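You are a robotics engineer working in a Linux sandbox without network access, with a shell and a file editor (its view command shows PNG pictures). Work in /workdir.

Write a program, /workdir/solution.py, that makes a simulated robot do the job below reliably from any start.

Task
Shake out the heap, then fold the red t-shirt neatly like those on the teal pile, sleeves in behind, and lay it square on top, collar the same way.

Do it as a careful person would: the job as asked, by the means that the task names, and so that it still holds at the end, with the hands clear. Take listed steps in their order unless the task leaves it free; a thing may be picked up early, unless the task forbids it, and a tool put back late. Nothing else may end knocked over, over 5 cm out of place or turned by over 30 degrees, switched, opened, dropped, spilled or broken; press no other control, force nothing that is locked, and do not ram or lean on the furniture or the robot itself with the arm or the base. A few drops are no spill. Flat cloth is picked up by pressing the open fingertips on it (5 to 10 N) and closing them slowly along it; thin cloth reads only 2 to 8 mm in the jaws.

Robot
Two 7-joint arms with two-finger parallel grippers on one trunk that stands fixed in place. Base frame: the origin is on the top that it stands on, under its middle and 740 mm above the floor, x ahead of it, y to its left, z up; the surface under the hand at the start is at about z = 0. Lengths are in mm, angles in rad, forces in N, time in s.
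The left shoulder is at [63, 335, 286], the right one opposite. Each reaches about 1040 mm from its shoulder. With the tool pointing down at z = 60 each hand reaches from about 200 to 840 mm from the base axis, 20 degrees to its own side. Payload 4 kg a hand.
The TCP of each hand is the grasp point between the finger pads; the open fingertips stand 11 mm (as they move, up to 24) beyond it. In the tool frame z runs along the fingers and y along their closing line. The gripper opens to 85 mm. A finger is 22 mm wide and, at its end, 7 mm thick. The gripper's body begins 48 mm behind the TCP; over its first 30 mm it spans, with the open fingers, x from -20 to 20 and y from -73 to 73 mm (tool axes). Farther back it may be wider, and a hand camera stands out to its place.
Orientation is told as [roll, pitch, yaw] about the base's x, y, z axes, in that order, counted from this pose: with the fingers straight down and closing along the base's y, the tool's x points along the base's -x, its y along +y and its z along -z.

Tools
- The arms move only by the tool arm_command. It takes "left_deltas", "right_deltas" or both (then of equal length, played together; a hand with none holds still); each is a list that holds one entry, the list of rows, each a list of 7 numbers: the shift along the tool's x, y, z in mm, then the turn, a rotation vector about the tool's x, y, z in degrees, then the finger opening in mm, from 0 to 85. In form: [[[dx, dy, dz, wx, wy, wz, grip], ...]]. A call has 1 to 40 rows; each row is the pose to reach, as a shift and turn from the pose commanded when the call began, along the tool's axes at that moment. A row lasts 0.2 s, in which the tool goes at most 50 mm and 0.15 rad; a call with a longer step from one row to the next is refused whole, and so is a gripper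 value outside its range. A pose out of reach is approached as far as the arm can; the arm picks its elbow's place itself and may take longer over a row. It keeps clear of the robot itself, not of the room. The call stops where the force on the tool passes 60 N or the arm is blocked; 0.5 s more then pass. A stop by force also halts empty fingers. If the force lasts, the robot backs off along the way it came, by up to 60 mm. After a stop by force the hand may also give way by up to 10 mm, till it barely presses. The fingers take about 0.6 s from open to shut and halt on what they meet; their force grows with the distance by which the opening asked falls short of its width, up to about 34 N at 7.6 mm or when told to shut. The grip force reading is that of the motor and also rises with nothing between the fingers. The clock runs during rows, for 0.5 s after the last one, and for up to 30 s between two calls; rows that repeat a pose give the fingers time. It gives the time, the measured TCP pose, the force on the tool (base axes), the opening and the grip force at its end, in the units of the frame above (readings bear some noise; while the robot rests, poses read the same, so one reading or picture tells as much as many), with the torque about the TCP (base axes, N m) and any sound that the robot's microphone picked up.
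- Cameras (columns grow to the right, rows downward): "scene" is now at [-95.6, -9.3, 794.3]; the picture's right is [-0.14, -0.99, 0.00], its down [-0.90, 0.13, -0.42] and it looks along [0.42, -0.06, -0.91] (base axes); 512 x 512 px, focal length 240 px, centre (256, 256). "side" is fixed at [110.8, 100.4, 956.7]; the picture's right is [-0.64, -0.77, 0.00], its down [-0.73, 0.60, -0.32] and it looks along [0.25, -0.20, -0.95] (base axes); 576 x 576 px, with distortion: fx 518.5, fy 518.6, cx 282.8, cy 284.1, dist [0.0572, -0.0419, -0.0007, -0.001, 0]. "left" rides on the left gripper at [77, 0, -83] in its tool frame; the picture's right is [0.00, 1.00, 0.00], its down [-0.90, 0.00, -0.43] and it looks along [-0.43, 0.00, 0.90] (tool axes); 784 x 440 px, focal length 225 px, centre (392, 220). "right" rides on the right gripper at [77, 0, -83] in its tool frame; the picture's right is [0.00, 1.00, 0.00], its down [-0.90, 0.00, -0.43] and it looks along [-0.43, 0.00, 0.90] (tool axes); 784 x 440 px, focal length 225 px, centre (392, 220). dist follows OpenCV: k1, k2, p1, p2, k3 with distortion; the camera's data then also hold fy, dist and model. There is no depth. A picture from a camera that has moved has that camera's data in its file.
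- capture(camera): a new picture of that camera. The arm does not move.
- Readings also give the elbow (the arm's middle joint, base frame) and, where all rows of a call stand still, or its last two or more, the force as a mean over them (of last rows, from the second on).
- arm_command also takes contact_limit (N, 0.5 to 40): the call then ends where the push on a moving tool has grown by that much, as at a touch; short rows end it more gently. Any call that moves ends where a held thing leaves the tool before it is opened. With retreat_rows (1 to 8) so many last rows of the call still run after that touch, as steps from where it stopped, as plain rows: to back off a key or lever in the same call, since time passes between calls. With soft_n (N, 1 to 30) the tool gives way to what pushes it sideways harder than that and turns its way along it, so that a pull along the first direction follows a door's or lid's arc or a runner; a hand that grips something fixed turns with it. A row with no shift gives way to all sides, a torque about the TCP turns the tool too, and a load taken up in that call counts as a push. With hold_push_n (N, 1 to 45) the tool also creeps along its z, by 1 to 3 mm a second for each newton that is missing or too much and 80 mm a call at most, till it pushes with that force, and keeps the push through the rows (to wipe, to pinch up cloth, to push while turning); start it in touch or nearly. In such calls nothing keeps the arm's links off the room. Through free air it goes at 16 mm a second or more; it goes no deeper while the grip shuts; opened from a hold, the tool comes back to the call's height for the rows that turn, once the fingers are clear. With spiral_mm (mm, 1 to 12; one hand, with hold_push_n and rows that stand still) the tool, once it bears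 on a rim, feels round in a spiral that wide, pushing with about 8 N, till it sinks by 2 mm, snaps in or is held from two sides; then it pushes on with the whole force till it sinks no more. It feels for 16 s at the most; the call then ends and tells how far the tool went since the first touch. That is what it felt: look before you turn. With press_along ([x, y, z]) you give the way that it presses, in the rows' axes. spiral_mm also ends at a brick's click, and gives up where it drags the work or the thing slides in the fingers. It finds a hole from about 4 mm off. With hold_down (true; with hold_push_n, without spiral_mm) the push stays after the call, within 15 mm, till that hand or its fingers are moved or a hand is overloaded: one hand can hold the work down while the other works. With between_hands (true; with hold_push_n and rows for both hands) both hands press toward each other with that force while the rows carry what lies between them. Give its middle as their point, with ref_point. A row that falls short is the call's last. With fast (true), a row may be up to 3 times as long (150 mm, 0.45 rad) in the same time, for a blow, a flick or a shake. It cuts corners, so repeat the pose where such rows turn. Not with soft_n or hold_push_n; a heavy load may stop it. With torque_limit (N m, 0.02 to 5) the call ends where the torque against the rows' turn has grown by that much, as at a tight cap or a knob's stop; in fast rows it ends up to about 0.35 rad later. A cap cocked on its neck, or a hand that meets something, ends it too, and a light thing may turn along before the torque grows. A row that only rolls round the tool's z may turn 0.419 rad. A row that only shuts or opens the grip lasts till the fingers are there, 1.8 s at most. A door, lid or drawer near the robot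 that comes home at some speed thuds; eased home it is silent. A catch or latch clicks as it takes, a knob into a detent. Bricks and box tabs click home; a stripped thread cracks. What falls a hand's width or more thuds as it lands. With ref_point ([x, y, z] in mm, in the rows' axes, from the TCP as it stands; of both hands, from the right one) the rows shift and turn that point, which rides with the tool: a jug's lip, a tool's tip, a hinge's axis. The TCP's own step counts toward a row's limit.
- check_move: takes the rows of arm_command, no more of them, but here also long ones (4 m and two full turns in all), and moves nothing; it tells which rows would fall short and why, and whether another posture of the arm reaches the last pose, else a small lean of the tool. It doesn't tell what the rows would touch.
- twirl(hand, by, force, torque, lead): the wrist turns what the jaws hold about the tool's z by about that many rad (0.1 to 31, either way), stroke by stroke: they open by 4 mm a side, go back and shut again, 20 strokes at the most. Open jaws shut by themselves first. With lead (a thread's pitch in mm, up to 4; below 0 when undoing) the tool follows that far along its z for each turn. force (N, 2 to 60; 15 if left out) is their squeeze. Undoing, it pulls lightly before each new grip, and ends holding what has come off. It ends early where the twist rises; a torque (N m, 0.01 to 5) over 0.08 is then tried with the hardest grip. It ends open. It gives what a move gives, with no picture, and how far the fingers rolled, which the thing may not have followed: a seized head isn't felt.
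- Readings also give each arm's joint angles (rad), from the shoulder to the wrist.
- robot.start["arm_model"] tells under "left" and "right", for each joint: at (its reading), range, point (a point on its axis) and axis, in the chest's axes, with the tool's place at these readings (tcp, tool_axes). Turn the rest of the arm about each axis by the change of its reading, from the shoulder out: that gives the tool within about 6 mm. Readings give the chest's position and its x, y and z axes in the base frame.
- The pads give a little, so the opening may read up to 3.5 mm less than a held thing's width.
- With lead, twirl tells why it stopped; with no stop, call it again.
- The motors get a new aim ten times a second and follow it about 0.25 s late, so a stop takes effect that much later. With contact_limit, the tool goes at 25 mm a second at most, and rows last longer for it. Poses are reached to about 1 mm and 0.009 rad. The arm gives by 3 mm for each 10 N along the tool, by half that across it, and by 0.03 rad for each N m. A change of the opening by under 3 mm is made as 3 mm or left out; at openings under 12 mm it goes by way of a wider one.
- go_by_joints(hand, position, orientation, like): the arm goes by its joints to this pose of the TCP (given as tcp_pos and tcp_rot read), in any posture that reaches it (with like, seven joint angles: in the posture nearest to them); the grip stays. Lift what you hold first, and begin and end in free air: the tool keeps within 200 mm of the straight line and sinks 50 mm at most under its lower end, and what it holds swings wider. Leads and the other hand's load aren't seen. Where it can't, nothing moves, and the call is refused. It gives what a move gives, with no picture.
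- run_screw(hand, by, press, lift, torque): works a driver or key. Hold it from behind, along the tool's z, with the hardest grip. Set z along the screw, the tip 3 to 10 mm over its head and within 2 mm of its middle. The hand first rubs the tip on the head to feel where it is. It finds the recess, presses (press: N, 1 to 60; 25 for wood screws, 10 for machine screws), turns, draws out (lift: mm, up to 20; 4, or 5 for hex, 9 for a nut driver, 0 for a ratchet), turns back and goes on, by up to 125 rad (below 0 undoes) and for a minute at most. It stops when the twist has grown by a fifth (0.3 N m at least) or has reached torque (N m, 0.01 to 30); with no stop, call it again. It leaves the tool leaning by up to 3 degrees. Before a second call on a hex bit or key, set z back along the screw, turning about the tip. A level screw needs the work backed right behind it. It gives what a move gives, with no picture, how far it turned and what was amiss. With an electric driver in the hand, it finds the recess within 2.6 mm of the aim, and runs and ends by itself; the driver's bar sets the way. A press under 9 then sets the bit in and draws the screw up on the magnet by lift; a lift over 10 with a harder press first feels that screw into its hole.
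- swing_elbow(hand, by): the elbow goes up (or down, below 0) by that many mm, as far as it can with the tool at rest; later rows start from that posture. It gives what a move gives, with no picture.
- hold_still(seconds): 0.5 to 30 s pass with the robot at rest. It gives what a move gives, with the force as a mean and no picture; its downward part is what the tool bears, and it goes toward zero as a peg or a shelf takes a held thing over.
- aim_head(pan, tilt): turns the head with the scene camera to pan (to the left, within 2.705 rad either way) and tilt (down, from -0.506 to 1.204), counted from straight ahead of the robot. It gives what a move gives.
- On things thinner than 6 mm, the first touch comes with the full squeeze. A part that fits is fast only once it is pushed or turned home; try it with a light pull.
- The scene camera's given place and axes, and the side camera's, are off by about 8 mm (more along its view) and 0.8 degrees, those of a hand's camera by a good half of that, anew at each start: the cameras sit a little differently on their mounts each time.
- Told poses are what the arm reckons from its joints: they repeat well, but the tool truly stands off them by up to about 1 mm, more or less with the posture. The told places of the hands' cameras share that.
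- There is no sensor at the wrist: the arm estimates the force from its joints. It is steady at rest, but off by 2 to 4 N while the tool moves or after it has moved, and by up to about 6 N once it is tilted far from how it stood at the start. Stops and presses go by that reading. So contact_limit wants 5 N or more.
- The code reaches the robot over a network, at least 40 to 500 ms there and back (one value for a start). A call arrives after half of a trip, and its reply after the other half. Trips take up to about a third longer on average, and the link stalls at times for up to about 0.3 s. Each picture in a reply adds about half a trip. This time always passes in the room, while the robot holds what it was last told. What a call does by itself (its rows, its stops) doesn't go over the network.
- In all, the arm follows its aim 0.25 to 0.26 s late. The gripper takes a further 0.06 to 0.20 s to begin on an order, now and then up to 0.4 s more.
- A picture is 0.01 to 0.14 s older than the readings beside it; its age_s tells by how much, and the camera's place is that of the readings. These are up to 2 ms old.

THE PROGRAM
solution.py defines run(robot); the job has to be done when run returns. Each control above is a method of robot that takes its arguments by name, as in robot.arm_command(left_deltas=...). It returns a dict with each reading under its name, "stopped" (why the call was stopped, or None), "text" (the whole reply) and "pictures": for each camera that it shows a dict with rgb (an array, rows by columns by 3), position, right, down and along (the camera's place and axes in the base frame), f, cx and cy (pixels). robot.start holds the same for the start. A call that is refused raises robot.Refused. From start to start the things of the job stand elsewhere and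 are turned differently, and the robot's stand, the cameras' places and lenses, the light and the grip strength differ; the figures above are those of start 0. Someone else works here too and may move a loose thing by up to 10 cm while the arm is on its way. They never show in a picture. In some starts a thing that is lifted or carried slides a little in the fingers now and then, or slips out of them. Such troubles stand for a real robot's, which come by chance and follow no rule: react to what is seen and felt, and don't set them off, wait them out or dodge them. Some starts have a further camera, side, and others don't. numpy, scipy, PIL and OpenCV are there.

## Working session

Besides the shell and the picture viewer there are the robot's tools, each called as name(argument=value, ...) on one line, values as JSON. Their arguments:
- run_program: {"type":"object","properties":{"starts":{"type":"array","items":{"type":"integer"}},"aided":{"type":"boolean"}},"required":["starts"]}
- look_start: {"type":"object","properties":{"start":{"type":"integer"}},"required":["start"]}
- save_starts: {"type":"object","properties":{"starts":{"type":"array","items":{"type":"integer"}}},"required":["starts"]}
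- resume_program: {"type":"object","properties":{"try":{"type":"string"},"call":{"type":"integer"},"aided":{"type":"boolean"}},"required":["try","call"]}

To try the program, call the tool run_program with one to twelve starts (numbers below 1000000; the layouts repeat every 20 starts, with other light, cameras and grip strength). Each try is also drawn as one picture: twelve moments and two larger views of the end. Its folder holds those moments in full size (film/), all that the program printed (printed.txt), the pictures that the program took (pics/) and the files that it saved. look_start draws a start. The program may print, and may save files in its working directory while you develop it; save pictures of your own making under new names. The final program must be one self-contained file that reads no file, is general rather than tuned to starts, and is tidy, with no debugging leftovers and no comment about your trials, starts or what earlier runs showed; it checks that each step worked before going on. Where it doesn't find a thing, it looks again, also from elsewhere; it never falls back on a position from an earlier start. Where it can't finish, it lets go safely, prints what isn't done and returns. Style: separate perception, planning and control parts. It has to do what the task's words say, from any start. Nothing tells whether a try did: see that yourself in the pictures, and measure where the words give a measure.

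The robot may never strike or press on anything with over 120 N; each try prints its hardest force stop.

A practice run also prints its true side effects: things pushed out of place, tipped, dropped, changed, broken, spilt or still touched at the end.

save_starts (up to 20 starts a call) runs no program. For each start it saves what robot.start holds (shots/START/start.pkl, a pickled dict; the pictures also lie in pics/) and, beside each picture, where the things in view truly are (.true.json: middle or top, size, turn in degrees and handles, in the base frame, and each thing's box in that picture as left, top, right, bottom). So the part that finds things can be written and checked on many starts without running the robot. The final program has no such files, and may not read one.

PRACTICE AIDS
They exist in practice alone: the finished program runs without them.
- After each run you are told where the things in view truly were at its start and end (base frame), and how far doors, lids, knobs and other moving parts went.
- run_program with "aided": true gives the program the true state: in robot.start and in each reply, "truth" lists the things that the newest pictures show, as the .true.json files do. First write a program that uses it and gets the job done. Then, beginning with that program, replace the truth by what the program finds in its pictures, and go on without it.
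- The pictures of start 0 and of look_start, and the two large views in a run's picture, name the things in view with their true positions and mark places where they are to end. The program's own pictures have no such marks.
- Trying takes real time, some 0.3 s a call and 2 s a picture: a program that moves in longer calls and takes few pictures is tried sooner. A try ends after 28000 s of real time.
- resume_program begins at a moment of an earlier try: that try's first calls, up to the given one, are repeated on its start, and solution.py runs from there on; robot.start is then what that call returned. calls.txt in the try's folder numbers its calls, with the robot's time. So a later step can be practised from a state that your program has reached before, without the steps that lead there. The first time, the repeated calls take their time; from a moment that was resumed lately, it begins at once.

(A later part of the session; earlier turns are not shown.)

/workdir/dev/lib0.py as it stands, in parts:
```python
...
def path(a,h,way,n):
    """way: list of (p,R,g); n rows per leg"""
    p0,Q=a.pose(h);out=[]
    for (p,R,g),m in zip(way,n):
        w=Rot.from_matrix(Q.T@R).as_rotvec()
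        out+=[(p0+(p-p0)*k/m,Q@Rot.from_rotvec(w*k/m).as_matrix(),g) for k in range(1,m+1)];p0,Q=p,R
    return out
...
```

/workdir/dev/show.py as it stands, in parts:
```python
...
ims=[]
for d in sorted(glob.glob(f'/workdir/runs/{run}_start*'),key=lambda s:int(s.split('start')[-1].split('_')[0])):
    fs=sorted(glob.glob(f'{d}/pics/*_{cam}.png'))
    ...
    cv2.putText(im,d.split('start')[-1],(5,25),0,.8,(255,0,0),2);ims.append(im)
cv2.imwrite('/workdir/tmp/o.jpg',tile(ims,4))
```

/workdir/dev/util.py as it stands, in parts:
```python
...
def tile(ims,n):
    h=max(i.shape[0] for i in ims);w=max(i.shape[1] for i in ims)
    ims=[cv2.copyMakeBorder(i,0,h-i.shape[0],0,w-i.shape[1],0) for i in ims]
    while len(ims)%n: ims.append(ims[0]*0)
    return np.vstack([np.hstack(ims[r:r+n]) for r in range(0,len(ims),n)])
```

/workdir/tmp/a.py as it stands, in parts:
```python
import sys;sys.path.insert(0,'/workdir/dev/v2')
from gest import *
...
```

run_program(starts=[0,3,4,5,6,7,10,12,14,16,17,18], aided=true)

```text
start 0: the program ran to its end; ended at 51 s after 18 calls; force stops 0; side effects: none; picture: runs/009_start0/film.png
truly, at the start (base frame, mm): small red t-shirt middle [196.0, -40.0, 33.0], its own corners (two of the hem, then the upper outer ends) [[121.0, -44.0, 2.0], [182.0, -39.0, 2.0], [236.0, -142.0, 1.0], [141.0, 30.0, 1.0]], the middle of its top edge [279.0, -53.0, 9.0], 19% lying open
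truly, at the end (base frame, mm): small red t-shirt middle [395.0, -28.0, 7.0], its own corners (two of the hem, then the upper outer ends) [[573.0, 117.0, 2.0], [523.0, -157.0, 2.0], [285.0, -263.0, 14.0], [277.0, 208.0, 1.0]], the middle of its top edge [361.0, -36.0, 3.0], 71% lying open; folded teal t-shirt middle [342.0, 458.0, 31.0], turned 103.0 degrees; folded teal t-shirt middle [343.0, 448.0, 10.0], turned 101.0 degrees

start 3: the program ran to its end; ended at 134 s after 42 calls; force stops 0; side effects: none; picture: runs/009_start3/film.png
truly, at the start (base frame, mm): small red t-shirt middle [184.0, -60.0, 33.0], its own corners (two of the hem, then the upper outer ends) [[259.0, -56.0, 2.0], [198.0, -61.0, 2.0], [144.0, 42.0, 1.0], [239.0, -130.0, 1.0]], the middle of its top edge [101.0, -47.0, 9.0], 20% lying open
truly, at the end (base frame, mm): small red t-shirt middle [437.0, -69.0, 10.0], its own corners (two of the hem, then the upper outer ends) [[481.0, 153.0, 2.0], [315.0, 111.0, 1.0], [453.0, -171.0, 4.0], [502.0, -158.0, 1.0]], the middle of its top edge [473.0, -244.0, 14.0], 53% lying open; folded teal t-shirt middle [337.0, 424.0, 10.0], turned 108.0 degrees; folded teal t-shirt middle [334.0, 429.0, 31.0], turned 110.0 degrees

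start 4: the program ran to its end; ended at 64 s after 18 calls; force stops 0; side effects: none; picture: runs/009_start4/film.png
truly, at the start (base frame, mm): small red t-shirt middle [196.0, -40.0, 33.0], its own corners (two of the hem, then the upper outer ends) [[121.0, -44.0, 2.0], [182.0, -39.0, 2.0], [236.0, -142.0, 1.0], [141.0, 30.0, 1.0]], the middle of its top edge [279.0, -53.0, 9.0], 19% lying open; folded teal t-shirt middle [335.0, 443.0, 31.0], turned 99.0 degrees; folded teal t-shirt middle [335.0, 435.0, 10.0], turned 96.0 degrees
truly, at the end (base frame, mm): small red t-shirt middle [398.0, -35.0, 10.0], its own corners (two of the hem, then the upper outer ends) [[557.0, 128.0, 2.0], [477.0, -162.0, 1.0], [286.0, -265.0, 12.0], [286.0, 201.0, 1.0]], the middle of its top edge [332.0, -39.0, 1.0], 62% lying open; folded teal t-shirt middle [335.0, 443.0, 31.0], turned 99.0 degrees; folded teal t-shirt middle [335.0, 435.0, 10.0], turned 96.0 degrees

start 5: the program ran to its end; ended at 54 s after 18 calls; force stops 0; side effects: none; picture: runs/009_start5/film.png
truly, at the start (base frame, mm): small red t-shirt middle [196.0, -40.0, 33.0], its own corners (two of the hem, then the upper outer ends) [[121.0, -44.0, 2.0], [182.0, -39.0, 2.0], [236.0, -142.0, 1.0], [141.0, 30.0, 1.0]], the middle of its top edge [279.0, -53.0, 9.0], 19% lying open; folded teal t-shirt middle [343.0, 419.0, 31.0], turned 72.0 degrees; folded teal t-shirt middle [344.0, 414.0, 10.0], turned 69.0 degrees
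truly, at the end (base frame, mm): small red t-shirt middle [396.0, -37.0, 9.0], its own corners (two of the hem, then the upper outer ends) [[510.0, 125.0, 2.0], [460.0, -183.0, 2.0], [285.0, -265.0, 15.0], [278.0, 198.0, 5.0]], the middle of its top edge [300.0, -24.0, 2.0], 64% lying open; folded teal t-shirt middle [343.0, 419.0, 31.0], turned 72.0 degrees; folded teal t-shirt middle [344.0, 414.0, 10.0], turned 69.0 degrees

start 6: the program ran to its end; ended at 196 s after 63 calls; force stops 0; side effects: none; picture: runs/009_start6/film.png
truly, at the start (base frame, mm): small red t-shirt middle [184.0, -60.0, 33.0], its own corners (two of the hem, then the upper outer ends) [[259.0, -56.0, 2.0], [198.0, -61.0, 2.0], [144.0, 42.0, 1.0], [239.0, -130.0, 1.0]], the middle of its top edge [101.0, -47.0, 9.0], 20% lying open
truly, at the end (base frame, mm): small red t-shirt middle [331.0, 449.0, 65.0], its own corners (two of the hem, then the upper outer ends) [[308.0, 460.0, 85.0], [305.0, 472.0, 43.0], [220.0, 477.0, 27.0], [268.0, 481.0, 68.0]], the middle of its top edge [221.0, 456.0, 62.0], 22% lying open; folded teal t-shirt middle [341.0, 444.0, 31.0], turned 86.0 degrees; folded teal t-shirt middle [343.0, 445.0, 10.0], turned 83.0 degrees

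start 7: the program ran to its end; ended at 54 s after 18 calls; force stops 0; side effects: none; picture: runs/009_start7/film.png
truly, at the start (base frame, mm): small red t-shirt middle [196.0, -40.0, 33.0], its own corners (two of the hem, then the upper outer ends) [[121.0, -44.0, 2.0], [182.0, -39.0, 2.0], [236.0, -142.0, 1.0], [141.0, 30.0, 1.0]], the middle of its top edge [279.0, -53.0, 9.0], 19% lying open; folded teal t-shirt middle [344.0, 374.0, 31.0], turned 118.0 degrees; folded teal t-shirt middle [348.0, 376.0, 10.0], turned 115.0 degrees
truly, at the end (base frame, mm): small red t-shirt middle [396.0, -33.0, 9.0], its own corners (two of the hem, then the upper outer ends) [[533.0, 126.0, 2.0], [513.0, -156.0, 2.0], [284.0, -261.0, 12.0], [276.0, 201.0, 2.0]], the middle of its top edge [317.0, -23.0, 2.0], 64% lying open; folded teal t-shirt middle [344.0, 374.0, 31.0], turned 118.0 degrees; folded teal t-shirt middle [348.0, 376.0, 10.0], turned 115.0 degrees

start 10: the program ran to its end; ended at 66 s after 18 calls; force stops 0; side effects: none; picture: runs/009_start10/film.png
truly, at the start (base frame, mm): small red t-shirt middle [196.0, -40.0, 33.0], its own corners (two of the hem, then the upper outer ends) [[121.0, -44.0, 2.0], [182.0, -39.0, 2.0], [236.0, -142.0, 1.0], [141.0, 30.0, 1.0]], the middle of its top edge [279.0, -53.0, 9.0], 19% lying open; folded teal t-shirt middle [356.0, 338.0, 31.0], turned 70.0 degrees; folded teal t-shirt middle [358.0, 331.0, 10.0], turned 67.0 degrees
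truly, at the end (base frame, mm): small red t-shirt middle [383.0, -9.0, 8.0], its own corners (two of the hem, then the upper outer ends) [[544.0, 167.0, 5.0], [582.0, -110.0, 7.0], [292.0, -257.0, 14.0], [305.0, 175.0, 7.0]], the middle of its top edge [394.0, -44.0, 2.0], 67% lying open; folded teal t-shirt middle [356.0, 338.0, 31.0], turned 70.0 degrees; folded teal t-shirt middle [358.0, 331.0, 10.0], turned 67.0 degrees

start 12: the program ran to its end; ended at 165 s after 60 calls; force stops 0; side effects: none; picture: runs/009_start12/film.png
truly, at the start (base frame, mm): small red t-shirt middle [184.0, -60.0, 33.0], its own corners (two of the hem, then the upper outer ends) [[259.0, -56.0, 2.0], [198.0, -61.0, 2.0], [144.0, 42.0, 1.0], [239.0, -130.0, 1.0]], the middle of its top edge [101.0, -47.0, 9.0], 20% lying open; folded teal t-shirt middle [351.0, 407.0, 31.0], turned 118.0 degrees
truly, at the end (base frame, mm): small red t-shirt middle [376.0, 368.0, 50.0], its own corners (two of the hem, then the upper outer ends) [[411.0, 271.0, 11.0], [446.0, 308.0, 12.0], [436.0, 471.0, 45.0], [273.0, 382.0, 60.0]], the middle of its top edge [307.0, 401.0, 96.0], 28% lying open; folded teal t-shirt middle [351.0, 407.0, 31.0], turned 118.0 degrees; folded teal t-shirt middle [355.0, 409.0, 10.0], turned 115.0 degrees

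start 14: the program ran to its end; ended at 115 s after 34 calls; force stops 0; side effects: none; picture: runs/009_start14/film.png
truly, at the start (base frame, mm): small red t-shirt middle [184.0, -60.0, 33.0], its own corners (two of the hem, then the upper outer ends) [[259.0, -56.0, 2.0], [198.0, -61.0, 2.0], [144.0, 42.0, 1.0], [239.0, -130.0, 1.0]], the middle of its top edge [101.0, -47.0, 9.0], 20% lying open; folded teal t-shirt middle [347.0, 346.0, 31.0], turned 64.0 degrees; folded teal t-shirt middle [349.0, 337.0, 10.0], turned 61.0 degrees
truly, at the end (base frame, mm): small red t-shirt middle [446.0, -78.0, 6.0], its own corners (two of the hem, then the upper outer ends) [[580.0, -218.0, 18.0], [302.0, -237.0, 17.0], [252.0, -23.0, 7.0], [648.0, 10.0, 1.0]], the middle of its top edge [435.0, 115.0, 2.0], 82% lying open

start 16: the program ran to its end; ended at 116 s after 34 calls; force stops 0; side effects: none; picture: runs/009_start16/film.png
truly, at the start (base frame, mm): small red t-shirt middle [184.0, -60.0, 33.0], its own corners (two of the hem, then the upper outer ends) [[259.0, -56.0, 2.0], [198.0, -61.0, 2.0], [144.0, 42.0, 1.0], [239.0, -130.0, 1.0]], the middle of its top edge [101.0, -47.0, 9.0], 20% lying open
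truly, at the end (base frame, mm): small red t-shirt middle [404.0, -93.0, 9.0], its own corners (two of the hem, then the upper outer ends) [[550.0, -206.0, 12.0], [313.0, -237.0, 11.0], [243.0, -93.0, 7.0], [598.0, 48.0, 8.0]], the middle of its top edge [352.0, 88.0, 3.0], 71% lying open

start 17: the program ran to its end; ended at 54 s after 18 calls; force stops 0; side effects: none; picture: runs/009_start17/film.png
truly, at the start (base frame, mm): small red t-shirt middle [196.0, -40.0, 33.0], its own corners (two of the hem, then the upper outer ends) [[121.0, -44.0, 2.0], [182.0, -39.0, 2.0], [236.0, -142.0, 1.0], [141.0, 30.0, 1.0]], the middle of its top edge [279.0, -53.0, 9.0], 19% lying open
truly, at the end (base frame, mm): small red t-shirt middle [397.0, -22.0, 8.0], its own corners (two of the hem, then the upper outer ends) [[597.0, 141.0, 8.0], [518.0, -137.0, 2.0], [284.0, -257.0, 13.0], [291.0, 212.0, 1.0]], the middle of its top edge [375.0, -34.0, 5.0], 70% lying open; folded teal t-shirt middle [351.0, 417.0, 31.0], turned 64.0 degrees; folded teal t-shirt middle [353.0, 409.0, 10.0], turned 61.0 degrees

start 18: the program ran to its end; ended at 137 s after 45 calls; force stops 0; side effects: none; picture: runs/009_start18/film.png
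truly, at the start (base frame, mm): small red t-shirt middle [184.0, -60.0, 33.0], its own corners (two of the hem, then the upper outer ends) [[259.0, -56.0, 2.0], [198.0, -61.0, 2.0], [144.0, 42.0, 1.0], [239.0, -130.0, 1.0]], the middle of its top edge [101.0, -47.0, 9.0], 20% lying open
truly, at the end (base frame, mm): small red t-shirt middle [430.0, -57.0, 9.0], its own corners (two of the hem, then the upper outer ends) [[393.0, 145.0, 6.0], [440.0, 182.0, 27.0], [440.0, -140.0, 18.0], [513.0, -169.0, 22.0]], the middle of its top edge [483.0, -236.0, 2.0], 44% lying open; folded teal t-shirt middle [346.0, 386.0, 31.0], turned 108.0 degrees; folded teal t-shirt middle [348.0, 379.0, 10.0], turned 105.0 degrees
```

```bash
cd /workdir; cat > dev/v2/grid.py <<'E'
import sys;sys.path.insert(0,'/workdir/dev')
from util import *
run=sys.argv[1];sc=float(sys.argv[2]);n=int(sys.argv[3]);sel=sys.argv[4].split(',') if len(sys.argv)>4 and sys.argv[4]!='-' else None
first=int(sys.argv[5]) if len(sys.argv)>5 else 1
ims=[]
for d in sorted(glob.glob(f'/workdir/runs/{run}_start*'),key=lambda s:int(s.split('start')[-1].split('_')[0])):
    k=d.split('start')[-1]
    if sel and k not in sel: continue
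    for t in range(first,60):
        if not os.path.exists(f'{d}/s{t}.png'): break
        im=cv2.resize(cv2.imread(f'{d}/s{t}.png'),None,fx=sc,fy=sc,interpolation=cv2.INTER_AREA)
        cv2.putText(im,'%s.%d'%(k,t),(5,18),0,.6,(255,0,0),2);ims.append(im)
cv2.imwrite('/workdir/tmp/o.jpg',tile(ims,n),[cv2.IMWRITE_JPEG_QUALITY,85])
E
python3 dev/v2/grid.py 009 .5 6; for n in 3 6 12 14 16 18; do echo == $n; grep -v "^#\|travel\|^  File\|^    [a-z~^]" runs/009_start$n/log.txt | cut -c1-200; done; grep -h "^#" runs/009_start6/log.txt | cut -c1-150 | tail -45
```

```text
== 3
['full', 'tuck', 'M1']
GESTURE draw ['right'] clearance 29
collar [(np.float64(1.620788405059792), array([ 493.38992424, -192.28233065,    2.42132949]), np.float64(112.0))] None
GESTURE spread ['right', 'left'] clearance 31
collar [(np.float64(2.7868953759123882), array([ 496.44729047, -256.61759823,    1.84369717]), np.float64(112.0))] [ 489.98446083 -259.24647879    1.8       ]
GESTURE full ['right', 'left'] clearance 34
collar [(np.float64(1.8297556421024945), array([ 487.05515097, -263.08477843,    1.78876882]), np.float64(108.0))] [ 496.44729047 -256.61759823    1.82376712]
GESTURE tuck ['right', 'left'] clearance 24
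Traceback (most recent call last):
control.Trouble: no clear way for the arms

== 6
['flip', 'over', 'H', 'F1']
GESTURE draw ['right'] clearance 29
collar [(np.float64(1.828938869535068), array([ 498.82250386, -212.58340354,    2.37879819]), np.float64(108.0))] None
GESTURE spread ['right', 'left'] clearance 28
collar [(np.float64(2.596769261379151), array([ 489.33928822, -255.66660841,    1.81124445]), np.float64(112.0))] [ 489.98446083 -259.24647879    1.8       ]
GESTURE flip ['right', 'left'] clearance 39
collar [(np.float64(4.429279739927484), array([ 444.56297407, -242.91808964,    1.67959704]), np.float64(104.0))] [ 489.33928822 -255.66660841    1.81296936]
GESTURE over ['right', 'left'] clearance 63
collar [(np.float64(5.939809176121907), array([ 449.70741466, -239.06304891,    1.70278026]), np.float64(96.0))] [ 444.56297407 -242.91808964    1.67959704]
GESTURE H ['left', 'right'] clearance 29
GESTURE F1 ['left'] clearance 63
== 12
['flip', 'over', 'H', 'C1']
GESTURE draw ['right'] clearance 29
collar [(np.float64(2.151702262922313), array([ 514.68604165, -194.67848547,    2.39802319]), np.float64(100.0))] None
GESTURE spread ['right', 'left'] clearance 28
collar [(np.float64(1.8075879633668688), array([ 495.88197749, -250.82182928,    1.83721288]), np.float64(112.0))] [ 489.98446083 -259.24647879    1.8       ]
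GESTURE flip ['right', 'left'] clearance 36
collar [(np.float64(2.7712153325756637), array([ 491.30981076, -237.6905312 ,    1.87209068]), np.float64(104.0))] [ 495.88197749 -250.82182928    1.78777681]
GESTURE over ['right', 'left'] clearance 63
collar [(np.float64(3.2248310879849633), array([ 496.97118467, -231.27621152,    1.88611031]), np.float64(104.0))] [ 491.30981076 -237.6905312     1.87209068]
GESTURE H ['right', 'left'] clearance 27
GESTURE C1 ['left'] clearance 56
== 14
['hem', 'over', 'over', 'H', 'F1']
GESTURE draw ['right'] clearance 29
collar [(np.float64(1.7936176519354543), array([ 496.31858387, -203.78000122,    2.4296549 ]), np.float64(112.0))] None
GESTURE spread ['right', 'left'] clearance 25
collar [(np.float64(2.4705026116143793), array([ 500.49699753, -254.02266734,    1.83894198]), np.float64(120.0))] [ 489.98446083 -259.24647879    1.8       ]
GESTURE hem ['left', 'right'] clearance 6
Traceback (most recent call last):
control.Trouble: no clear way for the arms

== 16
['hem', 'over', 'over', 'H', 'C2']
GESTURE draw ['right'] clearance 29
collar [(np.float64(2.3132308870565503), array([ 500.83394347, -191.59413748,    2.41071991]), np.float64(108.0))] None
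GESTURE spread ['right', 'left'] clearance 24
collar [(np.float64(2.723958482988478), array([ 492.46449952, -255.68612414,    1.81513039]), np.float64(112.0))] [ 489.98446083 -259.24647879    1.8       ]
GESTURE hem ['left', 'right'] clearance 6
Traceback (most recent call last):
control.Trouble: no clear way for the arms

== 18
['flip', 'over', 'Z']
GESTURE draw ['right'] clearance 29
collar [(np.float64(2.0199331452433764), array([ 502.25636909, -212.79284063,    2.38389418]), np.float64(108.0))] None
GESTURE spread ['right', 'left'] clearance 27
collar [(np.float64(2.9745378771114566), array([ 511.02772412, -252.04598403,    1.84511675]), np.float64(116.0))] [ 489.98446083 -259.24647879    1.8       ]
GESTURE flip ['right', 'left'] clearance 25
collar [(np.float64(2.9234658160681124), array([ 471.67577979, -256.54102801,    1.86562636]), np.float64(104.0))] [ 511.02772412 -252.04598403    1.83160526]
GESTURE over ['right', 'left'] clearance 63
collar [(np.float64(4.80931763581725), array([ 474.88615564, -253.28019164,    1.87745136]), np.float64(96.0))] [ 471.67577979 -256.54102801    1.86562636]
GESTURE Z ['right', 'left'] clearance 24
    ! left hand out of reach, approached as far as the arm can: row 12 (row 12: joint 1 at its end (1 is at the shoulder); short by 40.0 mm and 0.07 rad)
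Traceback (most recent call last):
control.Trouble: a hand fell short of its aim

#19 travel 19 real 7.7 clk 61.9  l [541, -113, 30] F[0, 0, 0] w34.8/0.1 r [393, -252, 31] F[0, 0, -1] w35.2/0.1
#20 press 2 real 11.3 clk 63.3  l [542, -113, 26] F[0, 0, 4] w35.2/0.1 r [394, -251, 27] F[-2, 0, 4] w35.6/0.1
#21 pinch 2 real 25.3 clk 66.1  l [542, -115, 26] F[-1, -1, 7] w3.2/27.7 r [394, -251, 27] F[-1, 1, 6] w3.2/23.3
#22 ease 3 real 15.7 clk 67.7  l [541, -114, 27] F[-2, -2, 1] w2.8/27.7 r [394, -251, 30] F[1, 1, 0] w3.2/23.1
#23 spread 17 real 53.2 clk 72.4  l [487, 204, 439] F[-1, -1, -1] w3.2/27.6 r [284, 154, 438] F[3, 0, -2] w3.2/23.2
#24 shake 7 real 24.2 clk 75.0  l [487, 203, 439] F[-3, -2, -2] w3.2/28.1 r [285, 152, 439] F[4, 2, 0] w3.2/22.9
#25 spread 15 real 30.6 clk 79.0  l [574, -195, 36] F[-1, -1, 0] w3.2/27.3 r [381, -252, 35] F[2, 1, -1] w3.2/23.3
#26 release 4 real 11.7 clk 81.3  l [567, -196, 76] F[0, -2, -1] w32.0/0.1 r [381, -272, 70] F[0, 0, 1] w32.4/0.1
#27 travel 19 real 5.0 clk 86.2  l [330, 420, 284] F[0, -1, -1] w85.2/0.1 r [457, -50, 405] F[0, 0, -1] w85.2/0.0
#28 right {'own_corners': [[536.0, 201.0, 3.0], [266.0, 107.0, 2.0], [324.0, -134.0, 8.0], [525.0, -72.0, 1.0]], 'neck': [487.0, -243.0, 2.0], 'lies_o
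#29 travel 11 real 5.2 clk 90.4  l [465, 160, 31] F[0, 0, 0] w35.6/0.0 r [565, -196, 30] F[-1, 2, -2] w34.8/0.1
#30 press 2 real 8.7 clk 91.8  l [466, 160, 26] F[0, 0, 0] w35.6/0.1 r [566, -196, 27] F[-3, 2, 7] w34.8/0.3
#31 pinch 2 real 51.7 clk 98.0  l [467, 159, 27] F[1, -1, 7] w2.8/23.2 r [566, -194, 28] F[-1, 2, 7] w3.6/3.0
#32 ease 3 real 19.0 clk 100.1  l [465, 160, 28] F[1, -2, 0] w2.8/21.8 r [565, -196, 30] F[1, 2, 0] w2.4/27.7
#33 flip 27 real 53.7 clk 107.7  l [282, 115, 33] F[-1, -2, 0] w2.8/22.4 r [390, -240, 36] F[-1, 3, 1] w2.0/27.6
#34 release 4 real 15.3 clk 110.1  l [263, 108, 67] F[0, -2, 1] w31.6/0.0 r [382, -243, 75] F[0, 1, 0] w32.0/0.1
#35 travel 11 real 4.1 clk 114.2  l [331, 419, 284] F[0, 1, 0] w85.2/0.1 r [458, -51, 403] F[-1, 0, 1] w85.2/0.0
#36 right {'own_corners': [[351.0, 156.0, 8.0], [460.0, 192.0, 8.0], [637.0, -88.0, 2.0], [515.0, -143.0, 18.0]], 'neck': [444.0, -225.0, 4.0], 'lies_
#37 travel 17 real 10.5 clk 120.3  l [463, 177, 31] F[-1, -1, 1] w35.6/0.0 r [613, -86, 32] F[2, 1, 0] w34.8/0.1
#38 press 2 real 8.8 clk 121.7  l [463, 177, 26] F[-1, -2, 2] w35.6/0.1 r [613, -86, 27] F[1, 1, 2] w34.8/0.2
#39 pinch 2 real 20.6 clk 124.5  l [463, 176, 26] F[-2, -1, 7] w2.4/27.6 r [615, -85, 27] F[0, 1, 8] w2.8/27.9
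#40 ease 3 real 17.6 clk 126.8  l [462, 176, 30] F[-1, -1, 1] w2.4/28.3 r [613, -86, 28] F[0, 0, 1] w2.8/28.0
#41 over 10 real 23.7 clk 129.9  l [433, 172, 32] F[-1, 1, 1] w2.4/27.8 r [431, -107, 39] F[2, 1, 1] w2.8/27.8
#42 release 4 real 15.8 clk 132.2  l [433, 172, 72] F[0, 1, 1] w32.4/0.2 r [432, -107, 79] F[-2, 2, 0] w31.6/0.1
#43 travel 16 real 3.6 clk 136.5  l [330, 420, 283] F[1, -1, 0] w84.8/0.1 r [458, -50, 404] F[-1, 1, -1] w85.2/0.0
#44 right {'own_corners': [[372.0, 160.0, 8.0], [433.0, 186.0, 7.0], [447.0, -105.0, 13.0], [498.0, -139.0, 21.0]], 'neck': [454.0, -221.0, 3.0], 'lie
#45 travel 10 real 3.9 clk 141.1  l [331, 420, 283] F[1, -1, 0] w84.8/0.0 r [331, -420, 283] F[-1, 1, 0] w42.4/0.0
#46 travel 20 real 8.8 clk 148.6  l [369, -201, 34] F[0, -1, -2] w42.4/0.1 r [331, -420, 283] F[-1, 1, 0] w42.4/0.0
#47 travel 18 real 25.3 clk 153.3  l [369, -201, 34] F[0, -2, -1] w42.4/0.1 r [510, -185, 33] F[0, 2, 1] w42.4/0.0
#48 press 2 real 7.5 clk 154.7  l [370, -201, 27] F[-1, -1, -1] w42.4/0.0 r [509, -185, 28] F[-1, 2, 1] w42.4/0.1
#49 pinch 2 real 16.8 clk 156.9  l [372, -201, 25] F[0, 1, 8] w2.0/27.3 r [508, -184, 28] F[-3, 1, 8] w5.2/28.3
#50 ease 3 real 15.0 clk 158.5  l [371, -200, 27] F[-1, -1, 1] w2.0/27.9 r [508, -186, 32] F[-3, 0, 2] w4.8/27.8
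#51 H 16 real 34.7 clk 162.6  l [298, 126, 49] F[2, -2, 0] w2.0/27.8 r [445, 142, 49] F[-1, 2, 1] w4.8/28.0
#52 release 4 real 18.0 clk 164.8  l [288, 124, 88] F[0, -1, -1] w36.0/0.0 r [455, 143, 88] F[-1, 2, -1] w36.0/0.0
#53 travel 16 real 9.8 clk 169.1  l [330, 420, 284] F[0, 0, -1] w85.2/0.1 r [455, 143, 88] F[-1, 2, -1] w36.0/0.1
#54 travel 15 real 5.0 clk 173.0  l [330, 420, 284] F[0, 0, -1] w85.2/0.0 r [426, 85, 284] F[0, 0, -1] w85.2/0.0
#55 right {'own_corners': [[372.0, 161.0, 8.0], [432.0, 185.0, 6.0], [400.0, 183.0, 16.0], [431.0, 185.0, 33.0]], 'neck': [391.0, 110.0, 25.0], 'lies_
#56 travel 17 real 7.4 clk 178.5  l [392, 42, 38] F[0, -1, 2] w50.4/0.8 r [330, -419, 284] F[0, 1, 0] w50.0/0.0
#57 press 2 real 9.8 clk 179.8  l [393, 42, 34] F[-1, 0, 2] w50.4/0.0 r [330, -419, 284] F[0, 1, 0] w50.0/0.1
#58 pinch 2 real 22.5 clk 182.6  l [393, 42, 32] F[-1, 1, 7] w8.0/27.2 r [330, -419, 284] F[0, 1, 0] w50.0/0.0
#59 ease 3 real 12.4 clk 184.2  l [393, 42, 36] F[0, 0, 2] w8.0/27.1 r [330, -419, 284] F[0, 1, 0] w50.0/0.0
#60 F1 24 real 57.3 clk 190.6  l [442, 437, 86] F[-1, 1, -1] w7.2/26.0 r [330, -419, 284] F[0, 1, 0] w50.0/0.1
#61 release 4 real 20.9 clk 192.8  l [461, 436, 122] F[-2, 1, -1] w42.4/0.0 r [330, -419, 284] F[0, 1, 1] w50.0/0.1
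#62 travel 6 real 2.7 clk 195.1  l [358, 444, 304] F[0, 0, 1] w84.8/0.1 r [330, -421, 284] F[-1, 0, 1] w85.2/0.0
#63 left {'own_corners': [[308.0, 460.0, 85.0], [305.0, 472.0, 43.0], [220.0, 477.0, 27.0], [268.0, 481.0, 68.0]], 'neck': [221.0, 456.0, 62.0], 'lies
```

View /workdir/tmp/o.jpg

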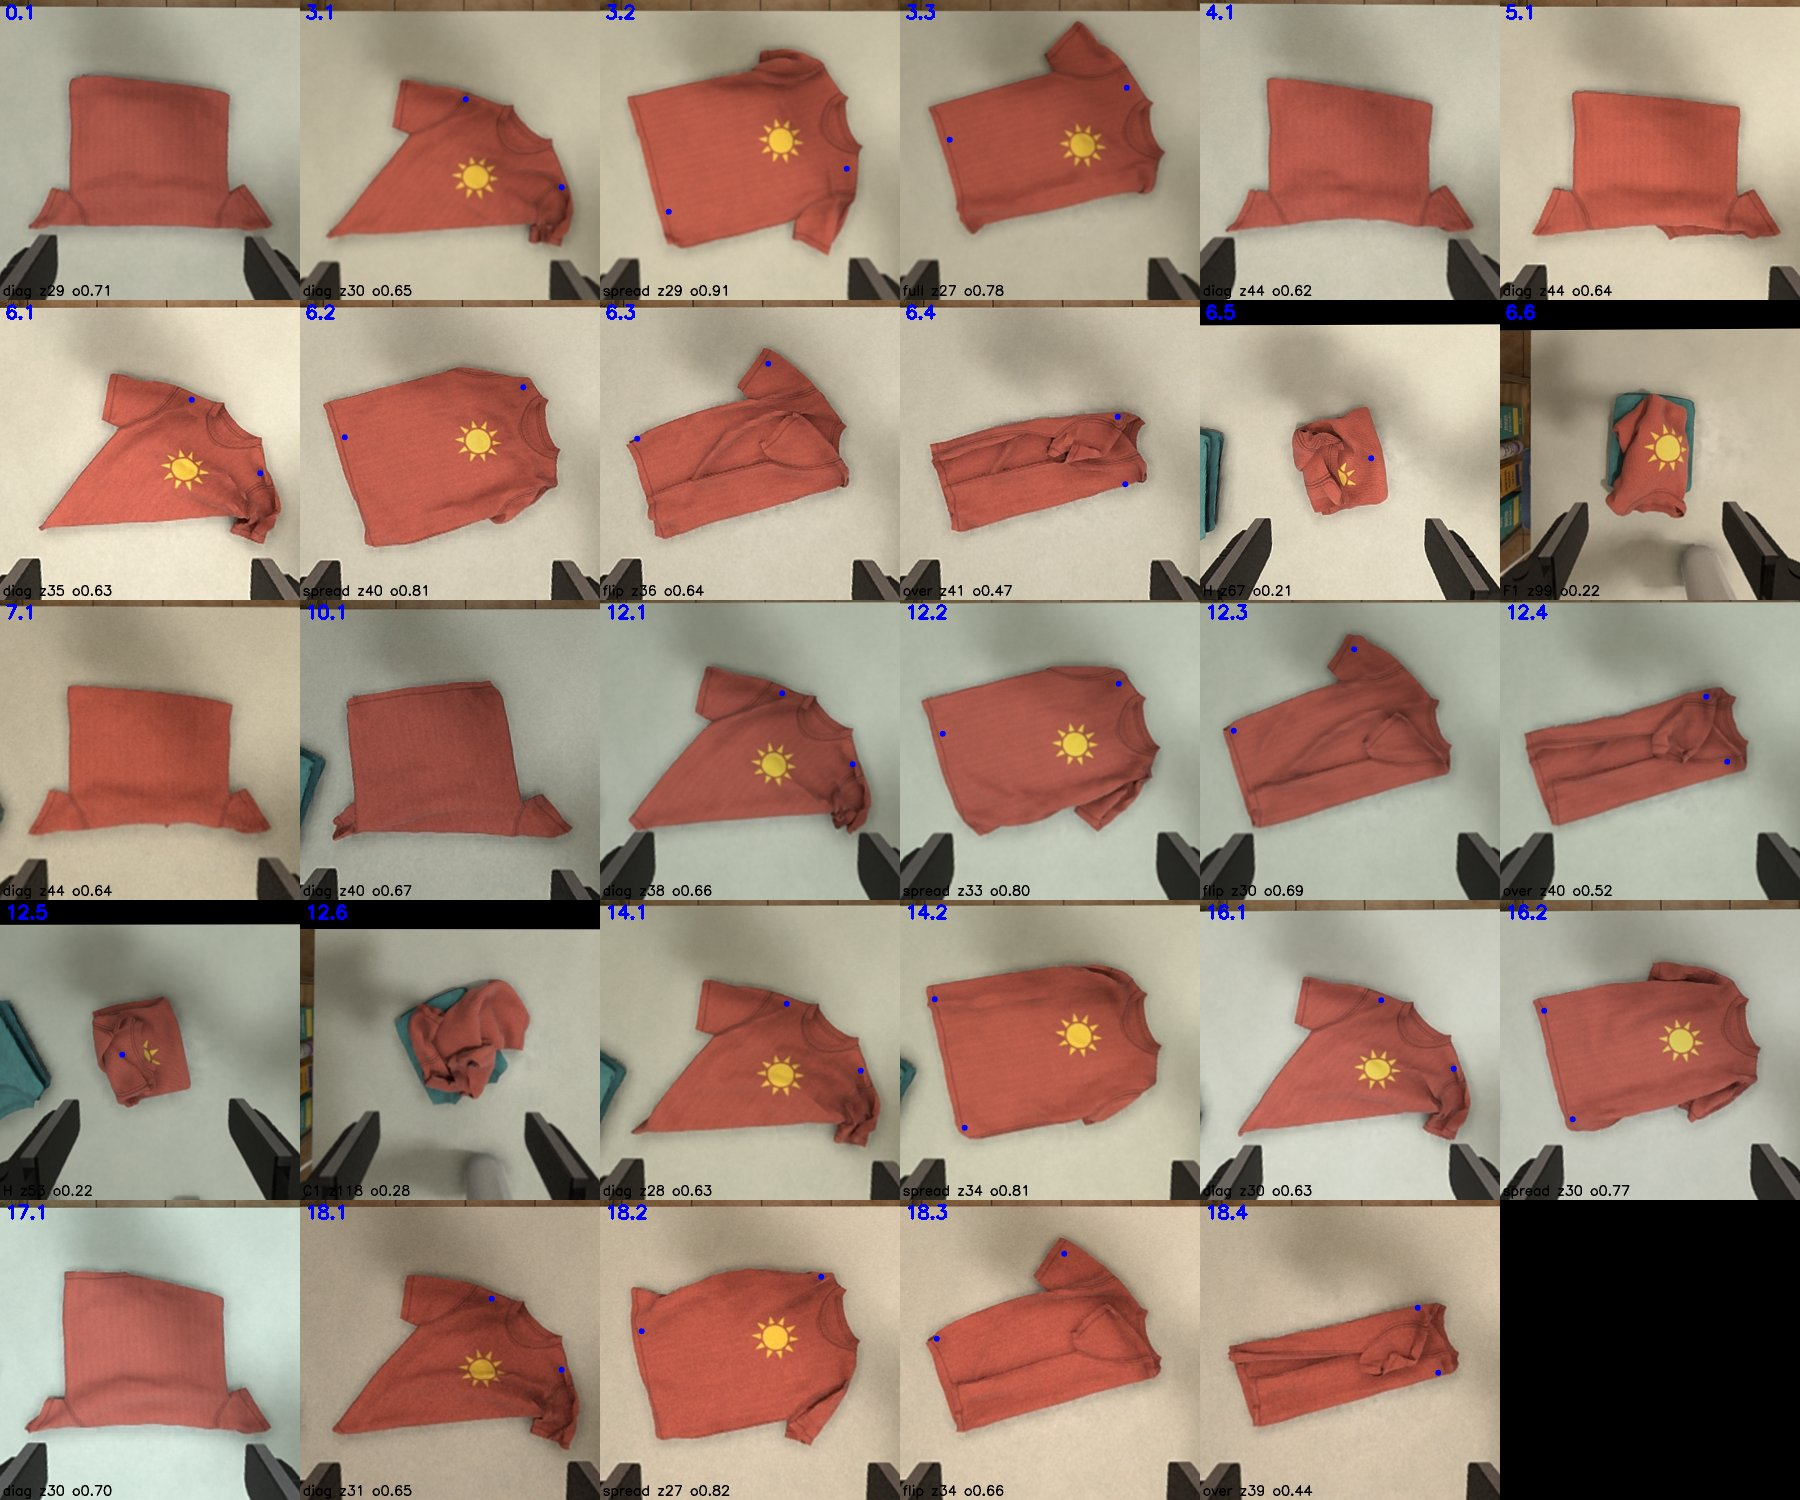

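```bash
cd /workdir; grep -h "^#\|travel" runs/009_start18/log.txt | cut -c1-150 | tail -12; grep -h "^#\|travel" runs/009_start3/log.txt | cut -c1-150 | tail -6;grep -h "^#\|travel" runs/009_start14/log.txt | cut -c1-150 | tail -6; head -c 1500 runs/009_start18/calls.txt; tail -c 600 runs/009_start18/calls.txt
```

```text
#39 pinch 2 real 15.5 clk 122.0  l [462, 176, 26] F[-1, -1, 8] w3.2/30.0 r [634, -78, 27] F[0, 0, 6] w2.9/27.5
#40 ease 3 real 9.8 clk 123.2  l [462, 177, 28] F[0, -1, -1] w3.2/30.4 r [632, -78, 27] F[0, 0, 0] w2.9/27.9
#41 over 14 real 28.0 clk 126.7  l [446, 172, 31] F[0, -1, 0] w3.2/30.3 r [416, -143, 39] F[0, 1, 1] w2.9/27.2
#42 release 4 real 16.4 clk 129.3  l [446, 172, 70] F[0, -1, 0] w31.9/0.0 r [417, -144, 78] F[-2, -1, -2] w31.9/0.0
   travel 1 margin 102
#43 travel 17 real 3.9 clk 133.4  l [330, 420, 284] F[0, 0, -1] w85.3/0.1 r [458, -50, 403] F[-1, 0, 0] w85.3/0.0
#44 right {'own_corners': [[393.0, 145.0, 6.0], [440.0, 182.0, 27.0], [440.0, -140.0, 18.0], [513.0, -169.0, 22.0]], 'neck': [483.0, -236.0, 2.0], 'li
   travel 1 margin 25
#45 travel 19 real 3.9 clk 137.2  l [562, 40, 189] F[0, 0, 0] w50.5/0.0 r [413, -193, 210] F[0, 1, -1] w50.5/0.0
    self.travel({**{hand: PARK[hand] for hand in HANDS if hand not in spots and self.opening[hand] > 0},
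  File "/workdir/dev/v2/control.py", line 104, in travel
    self.send({hand: path[1:] for hand, path in rows.items()}, opening,what='travel')
#40 ease 3 real 10.0 clk 126.3  l [461, 150, 27] F[1, 0, -2] w4.0/21.9 r [563, -203, 28] F[0, 3, 0] w2.4/10.7
#41 tuck 15 real 25.3 clk 130.2  l [474, 153, 34] F[-2, -2, 0] w3.6/21.8 r [577, -201, 35] F[-1, 2, 3] w2.4/11.2
#42 release 4 real 13.1 clk 133.5  l [496, 158, 67] F[1, 0, -3] w31.6/0.0 r [598, -198, 68] F[0, 0, 0] w32.4/0.1
   travel 1 margin -10
    s.a.travel({o:PARK[o],hand:lean_to_reach(hand,stance(v(*c)+[20,0],z,0,(.1,0))[None])[0]},85)
  File "/workdir/dev/v2/control.py", line 102, in travel
#32 ease 3 real 16.3 clk 104.7  l [285, 121, 30] F[3, 0, 0] w2.8/35.5 r [542, 180, 28] F[-1, 0, 0] w3.5/31.7
#33 hem 32 real 57.4 clk 112.1  l [304, -250, 38] F[4, 0, 1] w2.8/35.8 r [574, -257, 34] F[-3, -1, 0] w3.1/30.3
#34 release 4 real 14.4 clk 114.9  l [298, -259, 76] F[2, 0, 0] w31.5/0.1 r [574, -275, 69] F[0, 1, -2] w32.5/0.1
   travel 3 margin -16
    s.a.travel({o:PARK[o],hand:lean_to_reach(hand,stance(v(*c)+[20,0],z,0,(.1,0))[None])[0]},85)
  File "/workdir/dev/v2/control.py", line 102, in travel
1 1.3 s aim_head
2 9.2 s go_by_joints
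3 14.8 s go_by_joints
4 14.9 s capture
5 19.3 s arm_command
6 20.4 s arm_command
7 22.5 s arm_command
8 23.8 s arm_command
9 31.1 s arm_command
10 31.2 s capture
11 35.3 s arm_command
12 36.4 s arm_command
13 37.8 s arm_command
14 39.1 s arm_command
15 44.5 s arm_command
16 46.5 s arm_command
17 50.6 s arm_command
18 50.7 s capture
19 55.7 s arm_command
20 56.7 s arm_command
21 62.6 s arm_command
22 63.9 s arm_command
23 68.3 s arm_command
24 70.6 s arm_command
25 74.4 s arm_command
26 76.5 s arm_command
27 81.8 s arm_command
28 82.0 s capture
29 85.8 s arm_command
30 86.9 s arm_command
31 92.8 s arm_command
32 94.1 s arm_command
33 103.2 s arm_command
34 108.4 s arm_command
35 113.7 s arm_command
36 113.8 s capture
37 118.7 s arm_command
38 119.8 s arm_command
39 122.0 s arm_command
40 123.2 s arm_command
41 126.7 s arm_command
42 129.3 s arm_command
43 133.4 s arm_command
44 133.6 s capture
45 137.2 s arm_command
ture
19 55.7 s arm_command
20 56.7 s arm_command
21 62.6 s arm_command
22 63.9 s arm_command
23 68.3 s arm_command
24 70.6 s arm_command
25 74.4 s arm_command
26 76.5 s arm_command
27 81.8 s arm_command
28 82.0 s capture
29 85.8 s arm_command
30 86.9 s arm_command
31 92.8 s arm_command
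32 94.1 s arm_command
33 103.2 s arm_command
34 108.4 s arm_command
35 113.7 s arm_command
36 113.8 s capture
37 118.7 s arm_command
38 119.8 s arm_command
39 122.0 s arm_command
40 123.2 s arm_command
41 126.7 s arm_command
42 129.3 s arm_command
43 133.4 s arm_command
44 133.6 s capture
45 137.2 s arm_command
```

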